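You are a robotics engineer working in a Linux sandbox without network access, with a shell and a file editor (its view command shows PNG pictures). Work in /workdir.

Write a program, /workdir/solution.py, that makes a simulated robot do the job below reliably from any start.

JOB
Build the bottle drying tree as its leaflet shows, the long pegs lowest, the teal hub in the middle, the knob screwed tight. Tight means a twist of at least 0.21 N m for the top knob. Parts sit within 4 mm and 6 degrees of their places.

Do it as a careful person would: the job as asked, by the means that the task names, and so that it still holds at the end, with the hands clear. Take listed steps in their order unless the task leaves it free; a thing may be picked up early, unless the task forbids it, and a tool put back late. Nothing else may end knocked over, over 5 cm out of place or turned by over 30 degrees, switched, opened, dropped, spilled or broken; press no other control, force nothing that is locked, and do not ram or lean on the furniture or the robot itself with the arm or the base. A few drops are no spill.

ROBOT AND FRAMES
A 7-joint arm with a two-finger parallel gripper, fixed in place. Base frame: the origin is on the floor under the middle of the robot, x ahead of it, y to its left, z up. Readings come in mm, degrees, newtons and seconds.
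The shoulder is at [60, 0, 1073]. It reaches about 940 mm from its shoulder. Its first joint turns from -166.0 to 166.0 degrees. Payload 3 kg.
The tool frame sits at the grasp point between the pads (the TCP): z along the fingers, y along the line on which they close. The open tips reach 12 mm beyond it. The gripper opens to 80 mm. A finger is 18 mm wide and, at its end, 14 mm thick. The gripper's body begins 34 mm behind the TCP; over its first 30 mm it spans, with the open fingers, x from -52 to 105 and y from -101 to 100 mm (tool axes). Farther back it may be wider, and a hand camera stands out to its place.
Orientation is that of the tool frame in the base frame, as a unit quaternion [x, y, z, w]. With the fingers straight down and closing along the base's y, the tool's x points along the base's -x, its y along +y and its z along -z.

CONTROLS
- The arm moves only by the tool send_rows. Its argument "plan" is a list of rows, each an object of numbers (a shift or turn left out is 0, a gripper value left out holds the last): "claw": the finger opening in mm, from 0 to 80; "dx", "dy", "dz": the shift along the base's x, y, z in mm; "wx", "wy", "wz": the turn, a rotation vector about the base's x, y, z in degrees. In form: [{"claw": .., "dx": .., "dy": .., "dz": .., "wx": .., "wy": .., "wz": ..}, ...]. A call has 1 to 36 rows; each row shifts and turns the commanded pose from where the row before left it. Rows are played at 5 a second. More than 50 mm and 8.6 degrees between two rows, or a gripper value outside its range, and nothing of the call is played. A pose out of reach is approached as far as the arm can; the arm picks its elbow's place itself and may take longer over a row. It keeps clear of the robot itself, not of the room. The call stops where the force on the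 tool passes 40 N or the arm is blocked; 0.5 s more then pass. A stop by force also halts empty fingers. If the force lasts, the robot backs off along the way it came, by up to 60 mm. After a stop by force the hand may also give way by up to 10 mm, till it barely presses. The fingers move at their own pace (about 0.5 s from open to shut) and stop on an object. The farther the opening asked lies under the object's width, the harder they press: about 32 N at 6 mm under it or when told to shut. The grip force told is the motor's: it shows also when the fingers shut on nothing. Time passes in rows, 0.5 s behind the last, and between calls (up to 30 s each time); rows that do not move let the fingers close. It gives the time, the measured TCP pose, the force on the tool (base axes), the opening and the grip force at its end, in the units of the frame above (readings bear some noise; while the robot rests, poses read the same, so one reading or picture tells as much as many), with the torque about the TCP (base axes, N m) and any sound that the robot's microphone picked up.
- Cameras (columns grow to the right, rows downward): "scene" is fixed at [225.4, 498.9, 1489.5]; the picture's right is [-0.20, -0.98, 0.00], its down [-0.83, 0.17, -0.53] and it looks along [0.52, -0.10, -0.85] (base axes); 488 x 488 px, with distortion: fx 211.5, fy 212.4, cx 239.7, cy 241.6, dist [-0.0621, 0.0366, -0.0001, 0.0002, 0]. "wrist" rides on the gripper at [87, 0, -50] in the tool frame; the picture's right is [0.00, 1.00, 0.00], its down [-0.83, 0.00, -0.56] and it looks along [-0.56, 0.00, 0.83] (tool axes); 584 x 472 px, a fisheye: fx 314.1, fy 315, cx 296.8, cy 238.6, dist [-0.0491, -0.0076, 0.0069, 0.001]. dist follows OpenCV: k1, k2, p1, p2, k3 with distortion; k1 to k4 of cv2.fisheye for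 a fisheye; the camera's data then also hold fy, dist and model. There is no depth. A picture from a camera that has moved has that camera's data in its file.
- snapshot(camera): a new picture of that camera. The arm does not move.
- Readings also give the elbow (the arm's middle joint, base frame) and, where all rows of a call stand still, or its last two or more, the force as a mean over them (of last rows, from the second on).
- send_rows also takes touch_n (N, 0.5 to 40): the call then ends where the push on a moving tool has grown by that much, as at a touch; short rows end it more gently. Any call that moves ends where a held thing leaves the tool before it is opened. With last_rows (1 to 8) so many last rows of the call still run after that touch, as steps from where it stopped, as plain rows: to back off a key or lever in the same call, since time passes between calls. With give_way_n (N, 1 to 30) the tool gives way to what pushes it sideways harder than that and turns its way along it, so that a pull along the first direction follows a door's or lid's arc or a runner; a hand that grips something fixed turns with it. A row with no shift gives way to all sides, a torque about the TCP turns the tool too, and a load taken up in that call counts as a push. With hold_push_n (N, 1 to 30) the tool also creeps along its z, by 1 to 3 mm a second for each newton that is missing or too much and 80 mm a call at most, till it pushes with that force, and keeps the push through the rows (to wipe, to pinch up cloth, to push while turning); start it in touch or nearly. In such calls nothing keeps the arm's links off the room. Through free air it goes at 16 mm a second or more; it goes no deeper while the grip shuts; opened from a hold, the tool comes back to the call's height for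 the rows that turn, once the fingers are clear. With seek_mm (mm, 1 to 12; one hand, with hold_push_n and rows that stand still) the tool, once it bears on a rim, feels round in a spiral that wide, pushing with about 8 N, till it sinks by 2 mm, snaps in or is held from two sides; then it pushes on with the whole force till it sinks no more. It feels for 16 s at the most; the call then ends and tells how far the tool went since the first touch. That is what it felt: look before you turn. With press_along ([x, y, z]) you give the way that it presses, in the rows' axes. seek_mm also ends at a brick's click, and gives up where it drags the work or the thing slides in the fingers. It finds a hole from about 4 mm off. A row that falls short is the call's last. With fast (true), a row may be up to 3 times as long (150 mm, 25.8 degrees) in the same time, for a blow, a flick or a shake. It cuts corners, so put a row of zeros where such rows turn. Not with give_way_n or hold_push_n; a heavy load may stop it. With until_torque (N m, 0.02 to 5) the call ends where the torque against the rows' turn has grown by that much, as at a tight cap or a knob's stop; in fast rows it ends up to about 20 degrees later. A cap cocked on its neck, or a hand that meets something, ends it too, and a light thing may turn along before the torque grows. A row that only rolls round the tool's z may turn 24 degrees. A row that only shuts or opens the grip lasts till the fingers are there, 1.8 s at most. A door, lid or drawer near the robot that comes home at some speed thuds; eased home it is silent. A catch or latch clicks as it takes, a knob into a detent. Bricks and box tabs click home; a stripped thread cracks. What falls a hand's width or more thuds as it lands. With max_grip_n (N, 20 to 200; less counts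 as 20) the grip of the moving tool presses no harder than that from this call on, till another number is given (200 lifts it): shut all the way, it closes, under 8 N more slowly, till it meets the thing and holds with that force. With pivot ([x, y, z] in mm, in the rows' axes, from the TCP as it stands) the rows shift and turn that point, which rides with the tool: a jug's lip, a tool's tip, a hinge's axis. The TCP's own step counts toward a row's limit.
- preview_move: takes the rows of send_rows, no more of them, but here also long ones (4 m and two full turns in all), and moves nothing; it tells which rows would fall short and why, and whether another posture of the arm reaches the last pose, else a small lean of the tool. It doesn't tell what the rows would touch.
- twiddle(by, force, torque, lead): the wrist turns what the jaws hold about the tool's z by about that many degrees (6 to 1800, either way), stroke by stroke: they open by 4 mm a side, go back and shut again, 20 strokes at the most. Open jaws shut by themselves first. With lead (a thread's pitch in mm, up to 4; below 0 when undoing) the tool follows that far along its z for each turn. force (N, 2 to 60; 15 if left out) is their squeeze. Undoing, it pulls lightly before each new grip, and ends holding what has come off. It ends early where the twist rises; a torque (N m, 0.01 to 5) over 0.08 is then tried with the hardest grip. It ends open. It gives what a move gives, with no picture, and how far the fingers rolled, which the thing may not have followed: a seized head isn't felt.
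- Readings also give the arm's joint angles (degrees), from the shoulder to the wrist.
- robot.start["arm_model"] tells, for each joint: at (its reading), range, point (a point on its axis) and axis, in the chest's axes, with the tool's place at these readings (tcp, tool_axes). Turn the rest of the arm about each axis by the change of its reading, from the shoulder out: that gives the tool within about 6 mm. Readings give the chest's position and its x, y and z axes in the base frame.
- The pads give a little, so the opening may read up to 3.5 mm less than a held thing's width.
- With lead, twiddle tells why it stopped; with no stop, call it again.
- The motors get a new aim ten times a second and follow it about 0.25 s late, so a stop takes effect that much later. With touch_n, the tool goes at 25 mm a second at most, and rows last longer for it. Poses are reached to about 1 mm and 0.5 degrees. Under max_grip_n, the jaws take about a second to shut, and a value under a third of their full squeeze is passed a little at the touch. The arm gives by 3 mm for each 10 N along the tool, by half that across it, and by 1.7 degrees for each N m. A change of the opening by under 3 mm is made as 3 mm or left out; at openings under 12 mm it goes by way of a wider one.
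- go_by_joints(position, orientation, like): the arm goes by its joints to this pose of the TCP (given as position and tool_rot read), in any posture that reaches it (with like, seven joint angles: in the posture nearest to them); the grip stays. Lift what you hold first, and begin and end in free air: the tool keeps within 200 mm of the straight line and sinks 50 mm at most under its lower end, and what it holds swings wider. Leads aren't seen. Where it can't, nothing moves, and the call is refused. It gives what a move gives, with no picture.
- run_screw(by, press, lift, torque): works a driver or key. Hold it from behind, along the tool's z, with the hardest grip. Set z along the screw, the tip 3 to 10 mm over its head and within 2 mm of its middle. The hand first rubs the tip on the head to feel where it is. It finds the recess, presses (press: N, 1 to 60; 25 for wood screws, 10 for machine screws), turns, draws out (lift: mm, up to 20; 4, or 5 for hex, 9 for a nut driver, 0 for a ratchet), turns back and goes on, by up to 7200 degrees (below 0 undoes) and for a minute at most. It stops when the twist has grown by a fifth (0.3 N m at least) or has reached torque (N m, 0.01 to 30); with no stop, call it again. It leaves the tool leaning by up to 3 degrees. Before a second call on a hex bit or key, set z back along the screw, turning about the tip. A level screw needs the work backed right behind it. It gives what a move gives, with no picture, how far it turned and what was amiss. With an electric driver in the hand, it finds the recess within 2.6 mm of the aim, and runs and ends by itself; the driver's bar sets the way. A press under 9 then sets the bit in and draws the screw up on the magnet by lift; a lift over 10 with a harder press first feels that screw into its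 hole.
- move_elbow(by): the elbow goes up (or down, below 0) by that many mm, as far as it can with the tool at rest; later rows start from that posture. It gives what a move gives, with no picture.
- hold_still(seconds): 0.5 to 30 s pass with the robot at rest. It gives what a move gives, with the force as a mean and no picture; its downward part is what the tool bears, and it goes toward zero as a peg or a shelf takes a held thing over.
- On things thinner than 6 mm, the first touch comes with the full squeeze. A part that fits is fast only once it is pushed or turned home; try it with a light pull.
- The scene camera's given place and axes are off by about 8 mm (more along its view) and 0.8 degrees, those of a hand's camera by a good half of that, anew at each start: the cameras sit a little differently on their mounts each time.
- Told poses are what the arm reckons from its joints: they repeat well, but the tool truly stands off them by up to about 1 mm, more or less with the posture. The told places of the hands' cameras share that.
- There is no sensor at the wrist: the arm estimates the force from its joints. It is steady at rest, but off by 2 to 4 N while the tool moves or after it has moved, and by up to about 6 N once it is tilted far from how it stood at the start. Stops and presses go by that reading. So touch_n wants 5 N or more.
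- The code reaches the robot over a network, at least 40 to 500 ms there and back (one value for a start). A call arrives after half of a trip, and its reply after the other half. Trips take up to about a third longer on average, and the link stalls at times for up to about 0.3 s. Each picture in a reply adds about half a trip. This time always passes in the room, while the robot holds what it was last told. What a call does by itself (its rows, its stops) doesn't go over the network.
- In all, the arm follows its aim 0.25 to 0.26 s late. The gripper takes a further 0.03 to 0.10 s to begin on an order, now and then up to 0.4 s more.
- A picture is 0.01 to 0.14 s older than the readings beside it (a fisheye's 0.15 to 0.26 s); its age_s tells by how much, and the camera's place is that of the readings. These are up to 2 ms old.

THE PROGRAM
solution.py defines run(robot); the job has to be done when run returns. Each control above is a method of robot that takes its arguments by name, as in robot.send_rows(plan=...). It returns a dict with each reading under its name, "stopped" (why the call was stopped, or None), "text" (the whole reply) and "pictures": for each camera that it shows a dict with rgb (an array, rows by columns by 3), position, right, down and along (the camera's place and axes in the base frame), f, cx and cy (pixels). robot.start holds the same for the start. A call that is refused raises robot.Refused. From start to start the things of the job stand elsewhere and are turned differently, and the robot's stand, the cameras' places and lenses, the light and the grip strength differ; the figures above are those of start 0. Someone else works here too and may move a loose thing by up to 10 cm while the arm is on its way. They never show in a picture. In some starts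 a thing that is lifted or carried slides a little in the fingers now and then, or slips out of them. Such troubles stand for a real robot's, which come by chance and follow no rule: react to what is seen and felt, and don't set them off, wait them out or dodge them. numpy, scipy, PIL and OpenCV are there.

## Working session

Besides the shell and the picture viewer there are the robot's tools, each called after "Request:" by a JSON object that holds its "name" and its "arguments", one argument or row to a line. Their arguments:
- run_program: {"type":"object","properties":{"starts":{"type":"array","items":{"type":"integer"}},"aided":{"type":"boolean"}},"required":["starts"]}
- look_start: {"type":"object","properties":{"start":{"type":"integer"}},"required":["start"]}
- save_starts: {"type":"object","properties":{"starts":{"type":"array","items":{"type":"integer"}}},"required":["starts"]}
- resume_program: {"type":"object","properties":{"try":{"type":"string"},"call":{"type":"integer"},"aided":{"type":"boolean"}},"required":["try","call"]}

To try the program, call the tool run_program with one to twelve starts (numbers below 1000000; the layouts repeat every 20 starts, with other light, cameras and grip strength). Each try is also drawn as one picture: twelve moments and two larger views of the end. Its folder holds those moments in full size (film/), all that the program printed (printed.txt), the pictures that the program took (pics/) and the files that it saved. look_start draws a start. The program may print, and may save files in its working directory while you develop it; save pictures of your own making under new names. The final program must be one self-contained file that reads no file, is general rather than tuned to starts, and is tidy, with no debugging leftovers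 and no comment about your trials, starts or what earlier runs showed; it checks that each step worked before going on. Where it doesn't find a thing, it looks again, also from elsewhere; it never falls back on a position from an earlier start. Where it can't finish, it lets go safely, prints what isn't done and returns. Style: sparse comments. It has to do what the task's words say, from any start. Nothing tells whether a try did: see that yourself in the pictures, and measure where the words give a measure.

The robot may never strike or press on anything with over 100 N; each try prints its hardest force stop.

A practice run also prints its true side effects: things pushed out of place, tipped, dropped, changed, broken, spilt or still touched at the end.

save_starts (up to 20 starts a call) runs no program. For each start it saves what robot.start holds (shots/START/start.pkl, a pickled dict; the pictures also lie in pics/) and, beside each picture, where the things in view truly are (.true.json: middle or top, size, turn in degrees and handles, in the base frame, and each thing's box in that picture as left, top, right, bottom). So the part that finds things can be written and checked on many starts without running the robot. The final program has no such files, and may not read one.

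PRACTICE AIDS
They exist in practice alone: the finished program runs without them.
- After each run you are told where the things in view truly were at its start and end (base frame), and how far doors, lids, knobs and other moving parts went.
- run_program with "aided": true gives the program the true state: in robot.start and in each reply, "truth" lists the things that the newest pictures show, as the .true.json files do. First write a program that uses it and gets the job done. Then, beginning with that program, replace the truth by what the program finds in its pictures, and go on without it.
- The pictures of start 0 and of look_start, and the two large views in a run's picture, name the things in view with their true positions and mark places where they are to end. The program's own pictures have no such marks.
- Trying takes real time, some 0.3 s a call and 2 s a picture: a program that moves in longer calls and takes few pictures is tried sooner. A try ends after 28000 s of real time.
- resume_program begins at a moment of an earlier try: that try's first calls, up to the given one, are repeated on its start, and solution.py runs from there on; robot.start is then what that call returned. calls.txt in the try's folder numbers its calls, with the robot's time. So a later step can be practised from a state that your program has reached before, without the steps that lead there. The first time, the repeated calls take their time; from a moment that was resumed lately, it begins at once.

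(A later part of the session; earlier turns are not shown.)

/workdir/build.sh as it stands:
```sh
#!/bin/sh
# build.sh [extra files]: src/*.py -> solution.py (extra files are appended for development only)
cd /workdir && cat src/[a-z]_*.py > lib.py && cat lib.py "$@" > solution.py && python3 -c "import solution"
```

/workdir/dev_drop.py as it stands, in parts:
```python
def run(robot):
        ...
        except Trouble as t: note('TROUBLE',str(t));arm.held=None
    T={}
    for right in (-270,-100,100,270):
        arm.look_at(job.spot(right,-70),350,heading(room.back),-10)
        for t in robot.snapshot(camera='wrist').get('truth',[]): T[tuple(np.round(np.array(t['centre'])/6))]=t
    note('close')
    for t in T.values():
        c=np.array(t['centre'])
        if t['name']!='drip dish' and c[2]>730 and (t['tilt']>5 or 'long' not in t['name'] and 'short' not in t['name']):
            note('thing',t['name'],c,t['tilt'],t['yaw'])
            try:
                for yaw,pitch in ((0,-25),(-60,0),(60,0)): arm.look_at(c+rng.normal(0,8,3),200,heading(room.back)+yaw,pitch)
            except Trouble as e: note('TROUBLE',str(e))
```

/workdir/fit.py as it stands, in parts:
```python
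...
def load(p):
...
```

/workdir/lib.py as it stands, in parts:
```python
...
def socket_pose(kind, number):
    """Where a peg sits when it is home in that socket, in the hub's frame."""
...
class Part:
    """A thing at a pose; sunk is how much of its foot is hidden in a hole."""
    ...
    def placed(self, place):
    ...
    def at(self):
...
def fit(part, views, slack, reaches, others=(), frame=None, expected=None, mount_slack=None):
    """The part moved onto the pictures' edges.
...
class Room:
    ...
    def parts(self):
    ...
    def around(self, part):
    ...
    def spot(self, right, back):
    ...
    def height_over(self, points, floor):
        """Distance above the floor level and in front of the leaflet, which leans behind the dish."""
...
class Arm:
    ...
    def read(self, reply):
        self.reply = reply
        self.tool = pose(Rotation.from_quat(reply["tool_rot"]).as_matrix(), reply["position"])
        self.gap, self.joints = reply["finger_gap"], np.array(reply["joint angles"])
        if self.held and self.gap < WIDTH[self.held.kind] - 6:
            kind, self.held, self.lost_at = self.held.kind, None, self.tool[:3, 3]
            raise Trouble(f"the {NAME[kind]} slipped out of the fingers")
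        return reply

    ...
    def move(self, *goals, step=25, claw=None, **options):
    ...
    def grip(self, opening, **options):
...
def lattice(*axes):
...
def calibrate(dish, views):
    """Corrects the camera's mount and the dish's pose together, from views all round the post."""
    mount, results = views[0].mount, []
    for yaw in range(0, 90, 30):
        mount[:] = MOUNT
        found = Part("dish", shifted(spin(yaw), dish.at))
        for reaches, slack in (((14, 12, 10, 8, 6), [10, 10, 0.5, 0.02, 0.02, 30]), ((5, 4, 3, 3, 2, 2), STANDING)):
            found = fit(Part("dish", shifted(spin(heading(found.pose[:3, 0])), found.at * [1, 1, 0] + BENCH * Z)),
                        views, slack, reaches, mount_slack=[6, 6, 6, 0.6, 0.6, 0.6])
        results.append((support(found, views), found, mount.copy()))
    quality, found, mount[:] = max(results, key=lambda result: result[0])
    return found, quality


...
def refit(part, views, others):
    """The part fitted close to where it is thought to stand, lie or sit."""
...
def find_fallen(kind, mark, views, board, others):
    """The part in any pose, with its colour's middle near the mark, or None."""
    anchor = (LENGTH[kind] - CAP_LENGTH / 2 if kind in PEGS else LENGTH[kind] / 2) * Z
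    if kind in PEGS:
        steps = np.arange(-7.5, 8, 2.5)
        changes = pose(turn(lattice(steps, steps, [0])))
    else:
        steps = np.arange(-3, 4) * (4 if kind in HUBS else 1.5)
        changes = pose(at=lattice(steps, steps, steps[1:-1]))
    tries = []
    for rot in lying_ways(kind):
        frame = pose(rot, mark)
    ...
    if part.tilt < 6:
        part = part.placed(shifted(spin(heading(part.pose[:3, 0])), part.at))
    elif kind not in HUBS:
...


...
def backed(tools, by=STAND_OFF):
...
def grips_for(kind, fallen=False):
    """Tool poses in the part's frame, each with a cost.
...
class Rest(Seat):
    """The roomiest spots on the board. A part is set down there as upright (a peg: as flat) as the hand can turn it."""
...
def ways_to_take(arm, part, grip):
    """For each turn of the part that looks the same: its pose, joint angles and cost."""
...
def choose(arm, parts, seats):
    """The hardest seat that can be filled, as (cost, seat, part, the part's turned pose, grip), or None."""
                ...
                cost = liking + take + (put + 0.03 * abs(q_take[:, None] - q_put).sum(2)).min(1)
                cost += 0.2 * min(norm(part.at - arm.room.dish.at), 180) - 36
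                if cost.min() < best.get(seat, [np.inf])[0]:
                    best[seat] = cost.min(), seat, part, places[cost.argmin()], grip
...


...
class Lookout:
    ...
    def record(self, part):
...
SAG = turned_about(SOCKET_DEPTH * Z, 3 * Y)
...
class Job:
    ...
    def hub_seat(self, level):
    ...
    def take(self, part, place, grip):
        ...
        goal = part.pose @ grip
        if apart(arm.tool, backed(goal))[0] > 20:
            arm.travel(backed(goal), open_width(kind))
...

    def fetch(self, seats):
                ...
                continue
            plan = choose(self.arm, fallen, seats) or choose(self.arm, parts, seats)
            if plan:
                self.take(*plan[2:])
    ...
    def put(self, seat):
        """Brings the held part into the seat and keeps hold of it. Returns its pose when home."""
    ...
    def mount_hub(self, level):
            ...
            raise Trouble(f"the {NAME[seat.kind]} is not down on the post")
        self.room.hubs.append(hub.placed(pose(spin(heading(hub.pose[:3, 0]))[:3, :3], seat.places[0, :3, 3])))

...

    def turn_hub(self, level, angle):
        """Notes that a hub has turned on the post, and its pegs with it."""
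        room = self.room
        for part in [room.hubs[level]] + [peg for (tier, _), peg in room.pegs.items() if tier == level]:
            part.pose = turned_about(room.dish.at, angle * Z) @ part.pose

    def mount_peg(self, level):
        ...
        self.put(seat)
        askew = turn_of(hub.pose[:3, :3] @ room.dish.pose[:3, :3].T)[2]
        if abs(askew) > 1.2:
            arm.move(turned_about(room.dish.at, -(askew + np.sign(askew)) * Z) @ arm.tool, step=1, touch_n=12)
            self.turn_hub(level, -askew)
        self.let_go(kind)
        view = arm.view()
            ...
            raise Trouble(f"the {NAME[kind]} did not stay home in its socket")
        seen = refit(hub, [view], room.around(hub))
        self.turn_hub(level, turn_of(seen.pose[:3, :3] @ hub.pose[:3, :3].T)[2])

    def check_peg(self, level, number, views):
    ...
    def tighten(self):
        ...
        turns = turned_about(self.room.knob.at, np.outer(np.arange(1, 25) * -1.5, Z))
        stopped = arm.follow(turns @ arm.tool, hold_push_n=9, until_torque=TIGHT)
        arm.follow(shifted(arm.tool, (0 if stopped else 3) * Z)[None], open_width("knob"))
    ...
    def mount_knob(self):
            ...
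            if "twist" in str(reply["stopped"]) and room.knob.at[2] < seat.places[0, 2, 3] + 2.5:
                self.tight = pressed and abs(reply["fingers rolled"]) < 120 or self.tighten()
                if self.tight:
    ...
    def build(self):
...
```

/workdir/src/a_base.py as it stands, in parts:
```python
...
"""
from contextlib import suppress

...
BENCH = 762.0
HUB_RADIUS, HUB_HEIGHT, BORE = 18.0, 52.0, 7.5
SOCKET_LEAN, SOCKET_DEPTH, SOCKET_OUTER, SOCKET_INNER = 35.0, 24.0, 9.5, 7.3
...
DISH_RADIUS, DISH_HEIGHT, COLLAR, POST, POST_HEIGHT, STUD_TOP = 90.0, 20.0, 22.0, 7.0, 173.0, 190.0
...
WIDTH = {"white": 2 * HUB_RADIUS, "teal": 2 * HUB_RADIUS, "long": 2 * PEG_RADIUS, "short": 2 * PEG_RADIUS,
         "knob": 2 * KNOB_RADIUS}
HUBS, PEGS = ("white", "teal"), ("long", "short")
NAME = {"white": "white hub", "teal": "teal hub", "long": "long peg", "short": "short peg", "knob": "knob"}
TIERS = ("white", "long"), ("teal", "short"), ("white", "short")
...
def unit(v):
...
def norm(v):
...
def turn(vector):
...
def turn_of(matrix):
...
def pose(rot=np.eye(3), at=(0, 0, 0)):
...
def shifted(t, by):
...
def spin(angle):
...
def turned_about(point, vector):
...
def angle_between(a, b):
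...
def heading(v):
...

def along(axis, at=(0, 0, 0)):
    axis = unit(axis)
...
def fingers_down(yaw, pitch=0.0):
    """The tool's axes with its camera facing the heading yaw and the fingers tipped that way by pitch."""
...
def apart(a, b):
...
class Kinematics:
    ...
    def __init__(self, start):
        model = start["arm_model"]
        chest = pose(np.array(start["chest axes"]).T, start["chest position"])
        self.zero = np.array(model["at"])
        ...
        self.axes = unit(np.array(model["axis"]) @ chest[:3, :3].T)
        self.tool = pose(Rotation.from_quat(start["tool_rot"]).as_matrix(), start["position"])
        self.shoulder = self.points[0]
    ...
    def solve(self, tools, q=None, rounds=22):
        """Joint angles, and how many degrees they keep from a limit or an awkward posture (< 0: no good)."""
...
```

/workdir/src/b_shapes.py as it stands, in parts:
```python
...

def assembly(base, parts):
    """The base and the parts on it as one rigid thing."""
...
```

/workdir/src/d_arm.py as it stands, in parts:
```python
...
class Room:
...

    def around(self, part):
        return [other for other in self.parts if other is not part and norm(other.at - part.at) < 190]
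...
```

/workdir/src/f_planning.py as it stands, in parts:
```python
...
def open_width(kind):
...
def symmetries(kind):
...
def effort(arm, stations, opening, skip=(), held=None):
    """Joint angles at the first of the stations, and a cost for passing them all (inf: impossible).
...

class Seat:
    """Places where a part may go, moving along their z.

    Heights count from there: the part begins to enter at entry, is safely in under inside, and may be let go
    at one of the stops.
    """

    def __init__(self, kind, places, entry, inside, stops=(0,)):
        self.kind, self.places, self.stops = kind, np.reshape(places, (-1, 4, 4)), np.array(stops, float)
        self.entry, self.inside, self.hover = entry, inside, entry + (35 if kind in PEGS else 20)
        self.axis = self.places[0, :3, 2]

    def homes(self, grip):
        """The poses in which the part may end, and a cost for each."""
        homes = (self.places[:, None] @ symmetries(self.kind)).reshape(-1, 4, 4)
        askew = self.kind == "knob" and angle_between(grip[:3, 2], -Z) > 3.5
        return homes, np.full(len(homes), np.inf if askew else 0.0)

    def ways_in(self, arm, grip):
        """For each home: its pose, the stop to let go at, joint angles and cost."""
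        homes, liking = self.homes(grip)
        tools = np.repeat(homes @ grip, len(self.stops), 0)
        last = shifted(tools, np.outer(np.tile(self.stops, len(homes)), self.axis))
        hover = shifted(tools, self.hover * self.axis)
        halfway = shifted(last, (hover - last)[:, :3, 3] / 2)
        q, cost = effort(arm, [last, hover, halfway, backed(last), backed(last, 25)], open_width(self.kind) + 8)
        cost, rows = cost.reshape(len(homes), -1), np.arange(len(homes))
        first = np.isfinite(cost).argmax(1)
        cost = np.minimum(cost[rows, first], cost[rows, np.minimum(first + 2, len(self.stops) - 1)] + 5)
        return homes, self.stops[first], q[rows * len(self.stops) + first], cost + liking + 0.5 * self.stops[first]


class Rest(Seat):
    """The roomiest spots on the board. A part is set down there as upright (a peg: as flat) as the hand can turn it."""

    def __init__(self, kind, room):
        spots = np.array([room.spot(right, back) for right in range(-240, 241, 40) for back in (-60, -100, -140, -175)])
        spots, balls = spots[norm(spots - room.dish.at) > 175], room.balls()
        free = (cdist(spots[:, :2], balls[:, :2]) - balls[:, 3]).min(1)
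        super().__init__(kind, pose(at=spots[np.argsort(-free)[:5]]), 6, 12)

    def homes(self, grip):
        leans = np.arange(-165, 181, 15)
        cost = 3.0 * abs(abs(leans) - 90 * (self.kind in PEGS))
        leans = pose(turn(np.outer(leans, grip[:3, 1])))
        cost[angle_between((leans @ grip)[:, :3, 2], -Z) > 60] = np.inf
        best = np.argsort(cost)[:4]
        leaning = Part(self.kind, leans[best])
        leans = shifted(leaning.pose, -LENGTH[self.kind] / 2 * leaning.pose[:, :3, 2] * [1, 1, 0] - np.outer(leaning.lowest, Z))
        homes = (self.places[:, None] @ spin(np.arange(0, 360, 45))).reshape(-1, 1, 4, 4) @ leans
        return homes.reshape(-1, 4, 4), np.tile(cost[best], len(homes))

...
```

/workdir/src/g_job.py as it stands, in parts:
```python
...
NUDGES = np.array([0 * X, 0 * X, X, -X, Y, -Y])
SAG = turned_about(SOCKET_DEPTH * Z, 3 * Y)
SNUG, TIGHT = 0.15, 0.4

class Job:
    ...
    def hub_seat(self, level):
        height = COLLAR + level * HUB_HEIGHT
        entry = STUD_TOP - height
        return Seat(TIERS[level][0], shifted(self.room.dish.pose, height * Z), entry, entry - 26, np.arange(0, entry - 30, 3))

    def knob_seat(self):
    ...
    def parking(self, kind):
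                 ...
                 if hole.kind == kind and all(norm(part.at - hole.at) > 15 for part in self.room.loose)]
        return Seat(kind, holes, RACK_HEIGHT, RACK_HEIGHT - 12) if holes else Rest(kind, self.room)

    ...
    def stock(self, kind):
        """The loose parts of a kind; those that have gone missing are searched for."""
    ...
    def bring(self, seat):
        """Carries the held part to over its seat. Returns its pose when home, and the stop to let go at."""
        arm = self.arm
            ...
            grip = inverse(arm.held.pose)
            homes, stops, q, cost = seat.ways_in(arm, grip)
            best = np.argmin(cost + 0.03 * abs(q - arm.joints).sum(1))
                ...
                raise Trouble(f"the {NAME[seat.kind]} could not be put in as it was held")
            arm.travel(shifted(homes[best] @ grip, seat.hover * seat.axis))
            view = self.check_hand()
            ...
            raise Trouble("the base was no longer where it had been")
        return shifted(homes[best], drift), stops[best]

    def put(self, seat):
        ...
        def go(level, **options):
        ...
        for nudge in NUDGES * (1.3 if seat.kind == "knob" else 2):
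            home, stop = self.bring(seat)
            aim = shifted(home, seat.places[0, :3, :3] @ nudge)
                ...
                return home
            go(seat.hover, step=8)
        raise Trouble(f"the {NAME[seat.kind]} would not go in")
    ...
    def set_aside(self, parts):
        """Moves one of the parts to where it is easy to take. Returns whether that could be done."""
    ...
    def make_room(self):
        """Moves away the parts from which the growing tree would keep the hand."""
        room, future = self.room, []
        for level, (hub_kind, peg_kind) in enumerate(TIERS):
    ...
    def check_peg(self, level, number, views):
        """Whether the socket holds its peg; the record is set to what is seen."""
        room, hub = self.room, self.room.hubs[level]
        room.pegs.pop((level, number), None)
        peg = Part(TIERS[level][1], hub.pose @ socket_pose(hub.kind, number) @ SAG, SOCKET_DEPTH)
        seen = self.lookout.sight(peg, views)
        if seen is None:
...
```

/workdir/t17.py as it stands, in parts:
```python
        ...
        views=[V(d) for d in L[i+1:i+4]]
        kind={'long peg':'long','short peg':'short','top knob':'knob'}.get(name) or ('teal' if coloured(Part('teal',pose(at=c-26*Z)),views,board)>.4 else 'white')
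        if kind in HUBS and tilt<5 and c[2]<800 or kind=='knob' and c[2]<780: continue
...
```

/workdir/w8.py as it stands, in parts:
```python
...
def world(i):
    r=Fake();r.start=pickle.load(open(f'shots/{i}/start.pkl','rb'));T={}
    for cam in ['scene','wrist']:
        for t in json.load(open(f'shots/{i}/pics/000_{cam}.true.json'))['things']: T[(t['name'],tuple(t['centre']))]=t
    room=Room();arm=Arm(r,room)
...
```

```bash
cd /workdir && python3 - <<'EOF'
def sub(path, old, new, count=1):
    s=open(path).read(); assert old in s, (path, old); open(path,'w').write(s.replace(old,new,count))
sub('src/e_finding.py',''' < 150 and room.height_over(at, -30) > -25 \\
                and all''',' < 150 and all')
sub('src/f_planning.py','''                cost += 0.2 * min(norm(part.at - arm.room.dish.at), 180) - 36
''','')
sub('src/g_job.py','''            plan = choose(self.arm, fallen, seats) or choose(self.arm, parts, seats)
''','''            in_the_way = fallen or [part for part in parts if norm(part.at - self.room.dish.at) < 165]
            plan = choose(self.arm, in_the_way, seats) or choose(self.arm, parts, seats)
''')
sub('src/g_job.py','if apart(arm.tool, backed(goal))[0] > 20:','if max(apart(arm.tool, backed(goal))) > 15:')
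sub('src/g_job.py','''    def turn_hub(self, level, angle):
        """Notes that a hub has turned on the post, and its pegs with it."""
        room = self.room
        for part in [room.hubs[level]] + [peg for (tier, _), peg in room.pegs.items() if tier == level]:
            part.pose = turned_about(room.dish.at, angle * Z) @ part.pose
''','''    def square_hub(self, level):
        """Turns a hub to the middle of its play on the post, by the peg that the hand holds in it."""
        arm, room = self.arm, self.room
        askew = turn_of(room.hubs[level].pose[:3, :3] @ room.dish.pose[:3, :3].T)[2]
        if abs(askew) > 1.2:
            arm.move(turned_about(room.dish.at, -(askew + np.sign(askew)) * Z) @ arm.tool, step=1, touch_n=12)
            for part in [room.hubs[level]] + [peg for (tier, _), peg in room.pegs.items() if tier == level]:
                part.pose = turned_about(room.dish.at, -askew * Z) @ part.pose
''')
sub('src/g_job.py','''        askew = turn_of(hub.pose[:3, :3] @ room.dish.pose[:3, :3].T)[2]
        if abs(askew) > 1.2:
            arm.move(turned_about(room.dish.at, -(askew + np.sign(askew)) * Z) @ arm.tool, step=1, touch_n=12)
            self.turn_hub(level, -askew)
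''','''        self.square_hub(level)
''')
sub('src/g_job.py','''        seen = refit(hub, [view], room.around(hub))
        self.turn_hub(level, turn_of(seen.pose[:3, :3] @ hub.pose[:3, :3].T)[2])
''','''        hub.pose = upright(refit(hub, [view], room.around(hub)).pose, hub.at)
''')
sub('src/g_job.py','hub.placed(pose(spin(heading(hub.pose[:3, 0]))[:3, :3], seat.places[0, :3, 3]))','hub.placed(upright(hub.pose, seat.places[0, :3, 3]))')
sub('src/a_base.py','''def along(''','''def upright(t, at):
    return shifted(spin(heading(t[:3, 0])), at)


def along(''')
sub('src/e_finding.py','part.placed(shifted(spin(heading(part.pose[:3, 0])), part.at))','part.placed(upright(part.pose, part.at))')
sub('src/e_finding.py','''            found = fit(Part("dish", shifted(spin(heading(found.pose[:3, 0])), found.at * [1, 1, 0] + BENCH * Z)),
                        views, slack, reaches, mount_slack=[6, 6, 6, 0.6, 0.6, 0.6])''','''            found = found.placed(upright(found.pose, found.at * [1, 1, 0] + BENCH * Z))
            found = fit(found, views, slack, reaches, mount_slack=[6, 6, 6, 0.6, 0.6, 0.6])''')
EOF
./build.sh
cat > fake.py <<'EOF'
# kinematic stand-in for the robot: exercises planning and the job's logic without pictures
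from dv import *
import lib
class Robot:
    class Refused(Exception): pass
    def __init__(s,i):
        s.start=pickle.load(open(f'shots/{i}/start.pkl','rb'));s.T={}
        for cam in ['scene','wrist']:
            for t in json.load(open(f'shots/{i}/pics/000_{cam}.true.json'))['things']: s.T[(t['name'],tuple(t['centre']))]=t
        s.tool=pose(Rotation.from_quat(s.start['tool_rot']).as_matrix(),s.start['position']);s.gap=80;s.q=np.array(s.start['joint angles']);s.rows=0;s.seat=None;s.kind=None
    def reply(s,stopped=None): return {'tool_rot':Rotation.from_matrix(s.tool[:3,:3]).as_quat(),'position':s.tool[:3,3].copy(),'finger_gap':s.gap,'joint angles':s.q,'stopped':stopped,'fingers rolled':50}
    def send_rows(s,plan,**o):
        arm=s.job.arm;st=None
        for r in plan:
            d=np.array([r[k] for k in('dx','dy','dz')]);w=np.array([r[k] for k in('wx','wy','wz')]);assert norm(d)<50 and norm(w)<8.6,(d,w);s.rows+=1
            s.tool=pose(turn(w)@s.tool[:3,:3],s.tool[:3,3]+d)
            if 'claw' in r: s.gap=r['claw'] or WIDTH[s.kind]
            if 'touch_n' not in o: s.q=arm.kinematics.solve(s.tool[None],(s.q*[1,1,0,1,1,1,1])[None],4)[0][0]
            elif arm.held and s.seat:
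                p=arm.held.placed(s.tool@arm.held.pose)
                h=p.lowest-BENCH if isinstance(s.seat,Rest) else (p.at-s.seat.places[0,:3,3])@s.seat.axis-7*(p.kind=='knob')
                if h<0: s.tool=shifted(s.tool,-h*s.seat.axis);st='touch';break
        s.q=arm.kinematics.solve(s.tool[None],(s.q*[1,1,0,1,1,1,1])[None],8)[0][0]
        return s.reply('torque' if 'until_torque' in o else st)
    def twiddle(s,**o): s.gap=46;s.tool=shifted(s.tool,-7*Z);return s.reply('twist')
def world(i):
    r=Robot(i);job=r.job=Job(r);room=job.room;L=job.lookout
    for t in r.T.values():
        k={'long peg':'long','short peg':'short','top knob':'knob'}.get(t['name']) or ('teal' if t['size'][0]<80 else 'white')
        if t['name']!='drip dish': L.record(Part(k,shifted(spin(t['yaw']),np.r_[t['centre'][:2],762]),25*(k in PEGS)))
    room.dish=Part('dish',shifted(spin(45.),np.mean([p.at for p in room.loose if p.kind=='long'],0)+[237,-169,0]));room.back=unit([1,1,0]);room.origin=room.dish.at
    L.find_base=lambda:None;L.search=lambda *a:None;L.sight=lambda p,v=():p;L.drift=lambda v:0*Z;job.arm.view=lambda:None
    job.log=[];take,put=job.take,job.put
    def t(part,place,grip): r.kind=part.kind;r.seat=None;job.log.append('%s%.0f'%('' if part.kind in PEGS else '|'+part.kind[0],np.degrees(np.arctan2(-(grip[:3,:3].T@Z)[0],-(grip[:3,:3].T@Z)[2]))));take(part,place,grip)
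    def p(seat):
        r.seat=seat;h=put(seat);z=((r.tool@job.arm.held.pose)-h)[2,3]
        job.log[-1]+=('>rest' if isinstance(seat,Rest) else '>rack' if h[2,3]<770 else '(%d)'%z if z>1 and seat.kind in HUBS else '');r.seat=None;return h
    job.take,job.put=t,p;eh=job.empty_hand
    def e(): job.log.append('TROUBLE:'+str(sys.exc_info()[1]));eh()
    job.empty_hand=e
    return job
lib.find_in_hand=lambda h,v,b:h;lib.refit=lambda p,v,o:p
if __name__=='__main__':
    ch=lib.choose
    for i in map(int,sys.argv[1:]):
        job=world(i);t0=time.time()
        def c(arm,parts,seats):
            p=ch(arm,parts,seats)
            if arm.room.planned: job.log.append('[%s d%.0f %s]'%(seats[0].kind[0],norm(parts[0].at-arm.room.dish.at),p and int(p[0])))
            elif p and p[0]>55: job.log.append('c%d'%p[0])
            return p
        lib.choose=c
        try: job.build()
        except Trouble as e: job.log.append('FAIL '+str(e))
        print(i,'r%.0f'%norm((job.room.dish.at-job.arm.kinematics.shoulder)[:2]),' '.join(job.log),'rows',job.robot.rows,'t%.0f'%(time.time()-t0),flush=True)
EOF
ls shots; export OMP_NUM_THREADS=1; (timeout 560 python3 fake.py 0 1 2 3 4 > a.txt 2>&1 &) ; timeout 560 python3 fake.py 5 6 7 8 9 > b.txt 2>&1; sleep 10; cat a.txt b.txt
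```

```text
0
1
10
11
12
13
14
15
16
17
18
19
2
3
4
5
6
7
8
9
0 r713 c67 |w0(96) [t d171 46] [w d213 13] [k d155 None] |k0>rest c68 48 -32 -10 -10 |t0(45) 36 36 -20 0 |w0 -42 -32 -10 -10 |k0 rows 1882 t69
1 r681 c68 |w0(96) [t d229 47] [w d213 12] [k d138 None] |k0>rest -42 -42 12 -10 |t-20(41) -32 12 -20 -10 |w0 -42 -20 -32 -10 |k0 rows 1798 t73
2 r622 c66 |w-57(45) [t d177 46] [w d176 32] [k d126 None] |k15>rest -42 -42 -10 -10 |t-57(27) -10 -20 -10 -10 |w0 -32 -32 -10 -10 |k0 rows 1808 t70
3 r563 c70 |w0(96) [t d164 49] [w d213 14] [k d161 54] |k-20>rest -32 -42 -10 -10 |t-20(42) -10 -10 -10 -10 |w-20 -32 -20 -10 -10 |k-35>rest |k-35>rest |k-35>rest |k-35>rest TROUBLE:there is no way to take a knob to its place |k-35>rest |k-35>rest |k-35>rest |k-35>rest TROUBLE:there is no way to take a knob to its place |k-35>rest |k-35>rest |k-35>rest |k-35>rest TROUBLE:there is no way to take a knob to its place FAIL there is no way to take a knob to its place rows 2484 t86
5 r584 c65 |w-57(44) [t d177 49] [w d176 35] [k d160 58] |k-20>rest -32 -42 -10 -10 |t-57(26) -20 -20 -10 -10 |w0 -32 -32 -10 -20 |k0 rows 1826 t75
6 r729 c65 |w-57(45) [t d322 50] |t-57>rest [w d176 40] [k d164 None] |k0>rest -32 -20 12 -20>rack 12>rack 12>rack 12>rack TROUBLE:there is no way to take a long peg to its place 12>rack 12>rack 12>rack 12>rack TROUBLE:there is no way to take a long peg to its place 12>rack 12>rack 12>rack 12>rack TROUBLE:there is no way to take a long peg to its place FAIL there is no way to take a long peg to its place rows 1444 t59
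7 r523 c67 |w-57(45) [t d214 53] |t-38>rest [w d174 None] |w-20>rest [k d161 63] |k-20>rest -32 24 -10 -10 |t-57(27) -20 -10 -20 -10 c55 |w-20 -32 -20 -20 -20 |k0 rows 1955 t73
8 r663 c68 |w0(96) [t d159 None] |t-20>rest [w d214 13] [k d166 None] |k0>rest -42 -42 -10 -10 |t-20(42) -20 24 -10 -10 |w-20 -42 -32 -10 -10 |k0 rows 1819 t77
9 r566 c69 |w-57(45) [t d204 58] |t-38>rest [w d176 36] [k d161 56] |k-20>rest -32 -42 -10 -10 |t-20(42) -10 -10 -10 -10 |w0 -32 -20 -10 -20 |k-35>rest |k-35>rest |k-35>rest |k-35>rest TROUBLE:there is no way to take a knob to its place |k-35>rest |k-35>rest |k-35>rest |k-35>rest TROUBLE:there is no way to take a knob to its place |k-35>rest |k-35>rest |k-35>rest |k-35>rest TROUBLE:there is no way to take a knob to its place FAIL there is no way to take a knob to its place rows 2587 t82
```

```bash
cd /workdir && cat a.txt | tail -2 | cut -c1-300; cat > t21.py <<'EOF'
from fake import *
for i in map(int,sys.argv[1:]):
    job=world(i);room=job.room;arm=job.arm
    fut=[]
    for level,(hk,pk) in enumerate(TIERS):
        hub=Part(hk,job.hub_seat(level).places[0]);fut+=[hub]+[Part(pk,hub.pose@socket_pose(hk,n)@SAG) for n in range(4)]
    R=np.cross(room.back,Z)
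    print(i,[(p.kind,((p.at-room.origin)@np.c_[R,room.back]).round().tolist()) for p in room.loose if p.kind not in PEGS],'racks',[((h.at-room.origin)@np.c_[R,room.back]).round().tolist() for h in room.holes[::3]])
    print('rest',((Rest('knob',room).places[:,:3,3]-room.origin)@np.c_[R,room.back]).round().tolist())
    room.loose=[p for p in room.loose if p.kind in PEGS and 0];room.planned=fut
    g=grips_for('knob')[0][0]
    for back in (-20,-60,-100,-140,-175):
        print(back,[('%4.0f'%min(ways_to_take(arm,Part('knob',pose(at=room.spot(r,back))),g)[2].min(),999)) for r in range(-240,241,40)])
EOF
python3 t21.py 3 9 7 6
```

```text
3 r563 c70 |w0(96) [t d164 49] [w d213 14] [k d161 54] |k-20>rest -32 -42 -10 -10 |t-20(42) -10 -10 -10 -10 |w-20 -32 -20 -10 -10 |k-35>rest |k-35>rest |k-35>rest |k-35>rest TROUBLE:there is no way to take a knob to its place |k-35>rest |k-35>rest |k-35>rest |k-35>rest TROUBLE:there is no way to tak
4 r613 c68 |w0(96) [t d362 61] |t-38>rest [w d213 13] [k d173 None] |k-20>rest 36 -42 -10 -10 |t-20(42) -10 -10 -20 -10 |w-20 -32 -32 -10 -10 |k-35>rest |k-35>rest |k-35>rest |k-35>rest TROUBLE:there is no way to take a knob to its place |k-35>rest |k-35>rest |k-35>rest |k-35>rest TROUBLE:there is n
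3 [('white', [-175.0, 19.0]), ('teal', [-59.0, -153.0]), ('white', [-165.0, -135.0]), ('knob', [161.0, 9.0])] racks [[-310.0, -71.0], [-264.0, -25.0], [250.0, -75.0], [295.0, -30.0]]
rest [[120.0, -175.0], [80.0, -175.0], [120.0, -140.0], [160.0, -175.0], [160.0, -100.0]]
-20 [' 999', '  11', '  28', ' 999', ' 999', ' 999', ' 999', ' 999', ' 999', ' 999', '  33', '  13', ' 999']
-60 [' 999', '  16', '  18', '  74', ' 999', ' 999', ' 999', ' 999', ' 999', '  75', '  19', '  17', ' 999']
-100 ['  25', '  24', '  28', '  32', ' 999', ' 999', ' 999', ' 999', ' 999', '  33', '  28', '  25', ' 999']
-140 ['  29', ' 999', ' 999', ' 999', ' 999', ' 999', ' 999', ' 999', ' 999', ' 999', ' 999', ' 999', '  83']
-175 [' 999', ' 999', ' 999', ' 999', ' 999', ' 999', ' 999', ' 999', ' 999', ' 999', ' 999', ' 999', ' 999']
9 [('white', [-175.0, 19.0]), ('teal', [169.0, -115.0]), ('white', [-164.0, -136.0]), ('knob', [160.0, 9.0])] racks [[-310.0, -71.0], [-265.0, -25.0], [250.0, -76.0], [295.0, -31.0]]
rest [[40.0, -175.0], [-40.0, -175.0], [80.0, -175.0], [-80.0, -175.0], [-240.0, -175.0]]
-20 [' 999', '   9', '  26', ' 999', ' 999', ' 999', ' 999', ' 999', ' 999', ' 999', '  36', '  15', ' 999']
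-60 [' 999', '  13', '  15', '  71', ' 999', ' 999', ' 999', ' 999', ' 999', '  78', '  23', '  20', ' 999']
-100 ['  20', '  19', '  22', '  26', ' 999', ' 999', ' 999', ' 999', ' 999', ' 999', '  33', '  30', ' 999']
-140 ['  21', '  27', '  34', ' 999', ' 999', ' 999', ' 999', ' 999', ' 999', ' 999', ' 999', ' 999', ' 999']
-175 ['  29', ' 999', ' 999', ' 999', ' 999', ' 999', ' 999', ' 999', ' 999', ' 999', ' 999', ' 999', ' 999']
7 [('white', [-168.0, 43.0]), ('teal', [100.0, -189.0]), ('white', [-164.0, -136.0]), ('knob', [160.0, 9.0])] racks [[-310.0, -71.0], [-265.0, -25.0], [251.0, -75.0], [295.0, -31.0]]
rest [[-40.0, -175.0], [160.0, -100.0], [-80.0, -175.0], [200.0, -175.0], [-240.0, -175.0]]
-20 [' 999', '  11', '  29', ' 999', ' 999', ' 999', ' 999', ' 999', ' 999', ' 999', '  47', '  27', ' 999']
-60 [' 999', '  16', '  19', '  77', ' 999', ' 999', ' 999', ' 999', ' 999', ' 999', ' 999', ' 999', ' 999']
-100 ['  22', '  22', '  28', ' 999', ' 999', ' 999', ' 999', ' 999', ' 999', ' 999', ' 999', ' 999', ' 999']
-140 ['  23', '  31', ' 999', ' 999', ' 999', ' 999', ' 999', ' 999', ' 999', ' 999', ' 999', ' 999', ' 999']
-175 ['  30', ' 999', ' 999', ' 999', ' 999', ' 999', ' 999', ' 999', ' 999', ' 999', ' 999', ' 999', ' 999']
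6 [('white', [-175.0, 20.0]), ('teal', [246.0, -208.0]), ('white', [-165.0, -135.0]), ('knob', [152.0, 60.0])] racks [[-310.0, -71.0], [-264.0, -26.0], [250.0, -75.0], [295.0, -31.0]]
rest [[80.0, -175.0], [120.0, -140.0], [120.0, -175.0], [40.0, -175.0], [-40.0, -175.0]]
-20 [' 999', '   9', '  21', ' 999', ' 999', ' 999', ' 999', ' 999', ' 999', ' 999', '  25', '   6', ' 999']
-60 [' 999', '   5', '   4', '  58', ' 999', ' 999', ' 999', ' 999', ' 999', '  60', '   6', '   6', ' 999']
-100 ['   9', '   5', '   5', '   5', ' 999', ' 999', ' 999', ' 999', ' 999', '   8', '   8', '   8', ' 999']
-140 ['   5', '   5', '   6', '   7', '   7', '  48', ' 999', '  50', '  11', '  11', '  11', '  11', '  61']
-175 ['   5', '   6', '   7', '   9', '  10', '  11', '  13', '  14', '  16', '  16', '  16', '  16', '  15']
```

```bash
cd /workdir && python3 - <<'EOF'
def sub(path, old, new, count=1):
    s=open(path).read(); assert old in s, (path, old); open(path,'w').write(s.replace(old,new,count))
s=open('src/f_planning.py').read()
a=s.index('class Rest'); b=s.index('    def homes',a)
s=s[:a]+'''class Rest(Seat):
    """Free spots on the board that stay easy to reach. A part is set down as upright (a peg: as flat) as the hand can."""

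    def __init__(self, kind, arm):
        room, yaws = arm.room, np.arange(0.0, 360, 30)
        spots = np.array([room.spot(*at) for at in lattice(np.arange(-240, 241, 20), np.arange(-175, 30, 25))])
        balls = room.balls()
        free = (cdist(spots[:, :2], balls[:, :2]) - balls[:, 3]).min(1) - (50 if kind in HUBS else 20)
        good = (free > 5) & (norm(spots - room.dish.at) > 165)
        tools = pose(fingers_down(yaws), spots[good, None] + 15 * Z).reshape(-1, 4, 4)
        with room.foreseen(len(TIERS)):
            cost = effort(arm, [tools, backed(tools)], open_width(kind))[1].reshape(-1, len(yaws)).min(1)
        cost = np.minimum(cost, 100) + 20 * np.exp(-free[good] / 15)
        best = np.argsort(cost)[:6]
        super().__init__(kind, pose(at=spots[good][best]), 6, 12)
        self.cost = cost[best]

'''+s[b:]
s=s.replace('''        homes = (self.places[:, None] @ spin(np.arange(0, 360, 45))).reshape(-1, 1, 4, 4) @ leans
        return homes.reshape(-1, 4, 4), np.tile(cost[best], len(homes))''','''        homes = self.places[:, None, None] @ spin(np.arange(0, 360, 30))[:, None] @ leans
        return homes.reshape(-1, 4, 4), np.broadcast_to(self.cost[:, None, None] + cost[best], homes.shape[:3]).ravel()''')
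s=s.replace('best = np.argsort(cost)[:4]','best = np.argsort(cost)[:3]')
open('src/f_planning.py','w').write(s)
sub('src/a_base.py','import suppress','import contextmanager, suppress')
sub('src/d_arm.py','''    def around(''','''    @contextmanager
    def foreseen(self, tiers):
        """For the time being, counts that many tiers as built."""
        for level, (kind, _) in enumerate(TIERS[:tiers]):
            hub = Part(kind, shifted(self.dish.pose, (COLLAR + level * HUB_HEIGHT) * Z))
            self.planned += [hub] + [seated_peg(level, hub, number) for number in range(4)]
        try:
            yield
        finally:
            self.planned = []

    def around(''')
sub('src/b_shapes.py','''def assembly(''','''def seated_peg(level, hub, number):
    """A peg as it rests in its socket, sagging a little."""
    sag = turned_about(SOCKET_DEPTH * Z, 3 * Y)
    return Part(TIERS[level][1], hub.pose @ socket_pose(hub.kind, number) @ sag, SOCKET_DEPTH)


def assembly(''')
s=open('src/g_job.py').read()
s=s.replace('SAG = turned_about(SOCKET_DEPTH * Z, 3 * Y)\n','')
s=s.replace('Rest(kind, self.room)','Rest(kind, self.arm)')
s=s.replace('''        room, hub = self.room, self.room.hubs[level]
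        room.pegs.pop((level, number), None)
        peg = Part(TIERS[level][1], hub.pose @ socket_pose(hub.kind, number) @ SAG, SOCKET_DEPTH)
''','''        room, peg = self.room, seated_peg(level, self.room.hubs[level], number)
        room.pegs.pop((level, number), None)
''')
a=s.index('        room, future = '); b=s.index('    def square_hub')
s=s[:a]+'''        for tiers, seat in enumerate([self.hub_seat(1), self.hub_seat(2), self.knob_seat()], 1):
            parts = self.stock(seat.kind)
            with self.room.foreseen(tiers):
                plan = choose(self.arm, parts, [seat])
                easy = plan and ways_to_take(self.arm, plan[2], plan[4])[2].min() < 45
            if not easy:
                self.set_aside(parts)

'''+s[b:]
open('src/g_job.py','w').write(s)
sub('fake.py',"p and int(p[0])))","p and '%d/%d'%(p[0],ways_to_take(arm,p[2],p[4])[2].min())))")
EOF
./build.sh; export OMP_NUM_THREADS=1; (timeout 570 python3 fake.py 3 4 0 1 2 > a.txt 2>&1 &) ; timeout 570 python3 fake.py 6 9 7 5 8 > b.txt 2>&1; sleep 5; cat a.txt b.txt | cut -c1-420
```

```text
3 r563 c70 |w0(96) [t d164 49/6] [w d213 14/2] [k d161 54/49] |k0>rest -32 -42 -10 -10 |t-20(42) -10 -10 -10 -10 |w-20 -32 -20 -10 -10 |k0 rows 1785 t66
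4 r613 c68 |w0(96) [t d362 61/23] [w d213 13/2] [k d173 None] |k0>rest 36 -42 -10 -10 c61 |t0(45) -10 -10 -20 -10 |w-20 -32 -32 -10 -10 |k0 rows 1823 t66
0 r713 c67 |w0(96) [t d171 46/9] [w d213 13/6] [k d155 None] |k0>rest c66 48 -32 -10 -10 |t0(45) 36 36 -20 0 |w0 -42 -32 -10 -10 |k0 rows 1846 t66
1 r681 c68 |w0(96) [t d229 47/3] [w d213 12/5] [k d138 None] |k0>rest -42 -42 12 -10 |t-20(42) -32 12 -20 -10 |w0 -42 -20 -32 -10 |k0 rows 1751 t67
6 r729 c65 |w-57(45) [t d322 50/6] [w d176 40/27] [k d164 None] |k0>rest -32 -20 12 -20>rack 12>rack 12>rack 12>rack TROUBLE:there is no way to take a long peg to its place 12>rack 12>rack 12>rack 12>rack TROUBLE:there is no way to take a long peg to its place 12>rack 12>rack 12>rack 12>rack TROUBLE:there is no way to take a long peg to its place FAIL there is no way to take a long peg to its place rows 1379 t52
9 r566 c69 |w-57(45) [t d204 58/4] [w d176 36/22] [k d161 56/50] |k-20>rest -32 -42 -10 -10 c60 |t-38(36) -20 -10 -10 -10 |w0 -32 -20 -10 -20 |k0 rows 1853 t65
7 r523 c67 |w-57(45) [t d214 53/10] [w d174 None] |w-20>rest [k d161 63/57] |k-20>rest -32 24 -10 -10 |t-20(42) -20 -10 -20 -10 |w-38 -32 -20 -20 -20 |k0 rows 1895 t71
5 r584 c65 |w-57(44) [t d177 49/13] [w d176 35/22] [k d160 58/53] |k-20>rest -32 -42 -10 -10 |t-57(27) -20 -20 -10 -10 |w0 -32 -32 -10 -20 |k0 rows 1836 t70
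8 r663 c68 |w0(96) [t d159 None] |t-20>rest [w d214 14/2] [k d166 None] |k0>rest -42 -42 -10 -10 c65 |t-38(36) -20 24 -10 -10 |w-20 -42 -32 -10 -10 |k0 rows 1822 t68
```

```bash
cd /workdir && python3 - <<'EOF'
def sub(path, old, new, count=1):
    s=open(path).read(); assert old in s, (path, old); open(path,'w').write(s.replace(old,new,count))
s=open('src/f_planning.py').read()
a=s.index('class Seat'); b=s.index('class Rest',a)
s=s[:a]+'''class Seat:
    """Places where a part may go, moving along their z.

    Heights count from there: the part begins to enter at entry and is safely in under inside. A part that slides
    home by itself may be let go as high as that.
    """

    def __init__(self, kind, places, entry, inside, slides=False):
        self.kind, self.places, self.entry, self.inside = kind, np.reshape(places, (-1, 4, 4)), entry, inside
        self.axis = self.places[0, :3, 2]
        stops, margins = lattice(np.arange(0, inside - 4 if slides else 1, 3), (35, 14) if kind in PEGS else (20,)).T
        self.manners = np.c_[entry + margins, stops]
        self.manner_cost = 0.5 * stops + np.maximum(stops - 60, 0) + margins.max() - margins

    def homes(self, grip):
        """The poses in which the part may end, and a cost for each."""
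        homes = (self.places[:, None] @ symmetries(self.kind)).reshape(-1, 4, 4)
        askew = self.kind == "knob" and angle_between(grip[:3, 2], -Z) > 3.5
        return homes, np.full(len(homes), np.inf if askew else 0.0)

    def ways_in(self, arm, grip):
        """For each home: its pose, the heights at which to hover and to let go, joint angles and cost."""
        homes, liking = self.homes(grip)
        tools = np.repeat(homes @ grip, len(self.manners), 0)
        hover, last = (shifted(tools, np.outer(np.tile(heights, len(homes)), self.axis)) for heights in self.manners.T)
        halfway = shifted(last, (hover - last)[:, :3, 3] / 2)
        q, cost = effort(arm, [last, hover, halfway, backed(last), backed(last, 25)], open_width(self.kind) + 8)
        cost = cost.reshape(len(homes), -1) + self.manner_cost
        best = cost.argmin(1)
        return homes, self.manners[best], q[np.arange(len(homes)) * len(self.manners) + best], cost.min(1) + liking


'''+s[b:]
open('src/f_planning.py','w').write(s)
s=open('src/g_job.py').read()
s=s.replace('''        entry = STUD_TOP - height
        return Seat(TIERS[level][0], shifted(self.room.dish.pose, height * Z), entry, entry - 26, np.arange(0, entry - 30, 3))''','''        return Seat(TIERS[level][0], shifted(self.room.dish.pose, height * Z), STUD_TOP - height, STUD_TOP - height - 26, True)''')
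s=s.replace('Returns its pose when home, and the stop to let go at.','Returns its pose when home, and the heights to hover and let go at.')
s=s.replace('homes, stops, q, cost = seat','homes, heights, q, cost = seat').replace('grip, seat.hover * seat.axis','grip, heights[best, 0] * seat.axis').replace('drift), stops[best]','drift), *heights[best]')
s=s.replace('home, stop = self.bring','home, hover, stop = self.bring').replace('go(seat.hover,','go(hover,')
open('src/g_job.py','w').write(s)
EOF
./build.sh; cat > t22.py <<'EOF'
from fake import *
for i in map(int,sys.argv[1:]):
    job=world(i);room=job.room;arm=job.arm;seat=job.hub_seat(0);W=[p for p in room.loose if p.kind=='white'];o=[]
    for pitch,depth in ((0,9),(0,3),(-38,10),(-48,10),(-57,14),(-57,8),(-66,10)):
        g=pose(fingers_down(45,pitch),(52-depth)*Z);h,m,q,c=seat.ways_in(arm,g)
        o.append('%d: %s put %.0f(%d)'%(pitch,['%.0f'%ways_to_take(arm,p,g)[2].min() for p in W],c.min(),m[c.argmin(),1]))
    print(i,'r%.0f'%norm((room.dish.at-arm.kinematics.shoulder)[:2]),[int(norm(p.at-room.dish.at)) for p in W],' | '.join(o).replace("'",''))
EOF
python3 t22.py 0 1 3 4 8 10 11 12 13 14 15 16 17 18 19
```

```text
0 r713 [176, 213] 0: [4, 6] put 101(102) | 0: [4, 6] put 92(96) | -38: [inf, 13] put 99(99) | -48: [inf, 13] put 79(78) | -57: [inf, 13] put 47(51) | -57: [inf, 13] put 44(45) | -66: [inf, 29] put 38(51)
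1 r681 [175, 213] 0: [5, 6] put 101(102) | 0: [5, 5] put 92(96) | -38: [inf, 3] put 96(99) | -48: [inf, 15] put 77(78) | -57: [inf, 15] put 45(51) | -57: [inf, 15] put 42(45) | -66: [inf, 28] put 32(51)
3 r563 [175, 213] 0: [6, 24] put 102(102) | 0: [6, 22] put 93(96) | -38: [2, 14] put 95(99) | -48: [inf, 16] put 77(78) | -57: [inf, 16] put 46(51) | -57: [inf, 16] put 43(45) | -66: [inf, 28] put 40(60)
4 r613 [175, 212] 0: [5, 15] put 102(102) | 0: [5, 14] put 93(96) | -38: [4, 2] put 95(99) | -48: [inf, 13] put 79(78) | -57: [inf, 13] put 51(51) | -57: [inf, 13] put 48(45) | -66: [inf, 28] put 44(51)
8 r663 [173, 213] 0: [5, 9] put 101(102) | 0: [5, 9] put 92(96) | -38: [inf, 2] put 100(99) | -48: [inf, 15] put 79(78) | -57: [inf, 15] put 49(51) | -57: [inf, 15] put 46(45) | -66: [inf, 28] put 41(51)
10 r665 [175, 212] 0: [4, 11] put 101(102) | 0: [4, 10] put 92(96) | -38: [inf, 3] put 98(99) | -48: [inf, 13] put 78(78) | -57: [inf, 15] put 47(51) | -57: [inf, 14] put 44(45) | -66: [inf, 30] put 36(51)
11 r715 [175, 245] 0: [4, 11] put 101(102) | 0: [4, 11] put 92(96) | -38: [inf, 3] put 98(99) | -48: [inf, 2] put 78(78) | -57: [inf, 8] put 46(51) | -57: [inf, 3] put 43(45) | -66: [inf, 26] put 35(51)
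12 r665 [175, 240] 0: [4, 13] put 101(102) | 0: [4, 12] put 92(96) | -38: [inf, 2] put 98(99) | -48: [inf, 2] put 78(78) | -57: [inf, 8] put 47(51) | -57: [inf, 4] put 44(45) | -66: [inf, 26] put 36(51)
13 r622 [175, 213] 0: [4, 10] put 102(102) | 0: [4, 9] put 93(96) | -38: [5, 2] put 95(99) | -48: [inf, 15] put 78(78) | -57: [inf, 14] put 46(51) | -57: [inf, 14] put 43(45) | -66: [inf, 27] put 33(51)
14 r566 [175, 213] 0: [6, 20] put 102(102) | 0: [6, 18] put 93(96) | -38: [3, 2] put 95(99) | -48: [inf, 13] put 76(78) | -57: [inf, 12] put 45(51) | -57: [inf, 12] put 42(45) | -66: [inf, 27] put 37(51)
15 r720 [175, 243] 0: [10, 8] put 101(102) | 0: [9, 8] put 92(96) | -38: [inf, 3] put 96(99) | -48: [inf, 4] put 77(78) | -57: [inf, 12] put 45(51) | -57: [inf, 7] put 42(45) | -66: [inf, 31] put 32(51)
16 r665 [175, 213] 0: [4, 8] put 101(102) | 0: [4, 8] put 92(96) | -38: [inf, 2] put 98(99) | -48: [inf, 13] put 78(78) | -57: [inf, 12] put 47(51) | -57: [inf, 12] put 44(45) | -66: [inf, 28] put 36(51)
17 r663 [175, 227] 0: [4, 13] put 101(102) | 0: [4, 12] put 92(96) | -38: [inf, 2] put 100(99) | -48: [inf, 3] put 79(78) | -57: [inf, 9] put 49(51) | -57: [inf, 4] put 46(45) | -66: [inf, 28] put 41(51)
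18 r671 [175, 236] 0: [4, 11] put 101(102) | 0: [4, 10] put 92(96) | -38: [inf, 2] put 97(99) | -48: [inf, 4] put 78(78) | -57: [inf, 9] put 46(51) | -57: [inf, 5] put 43(45) | -66: [inf, 28] put 33(51)
19 r515 [175, 213] 0: [8, 30] put 103(102) | 0: [8, 27] put 94(96) | -38: [3, 3] put 95(99) | -48: [inf, 16] put 76(78) | -57: [inf, 16] put 45(51) | -57: [inf, 16] put 42(45) | -66: [inf, 28] put 35(60)
```

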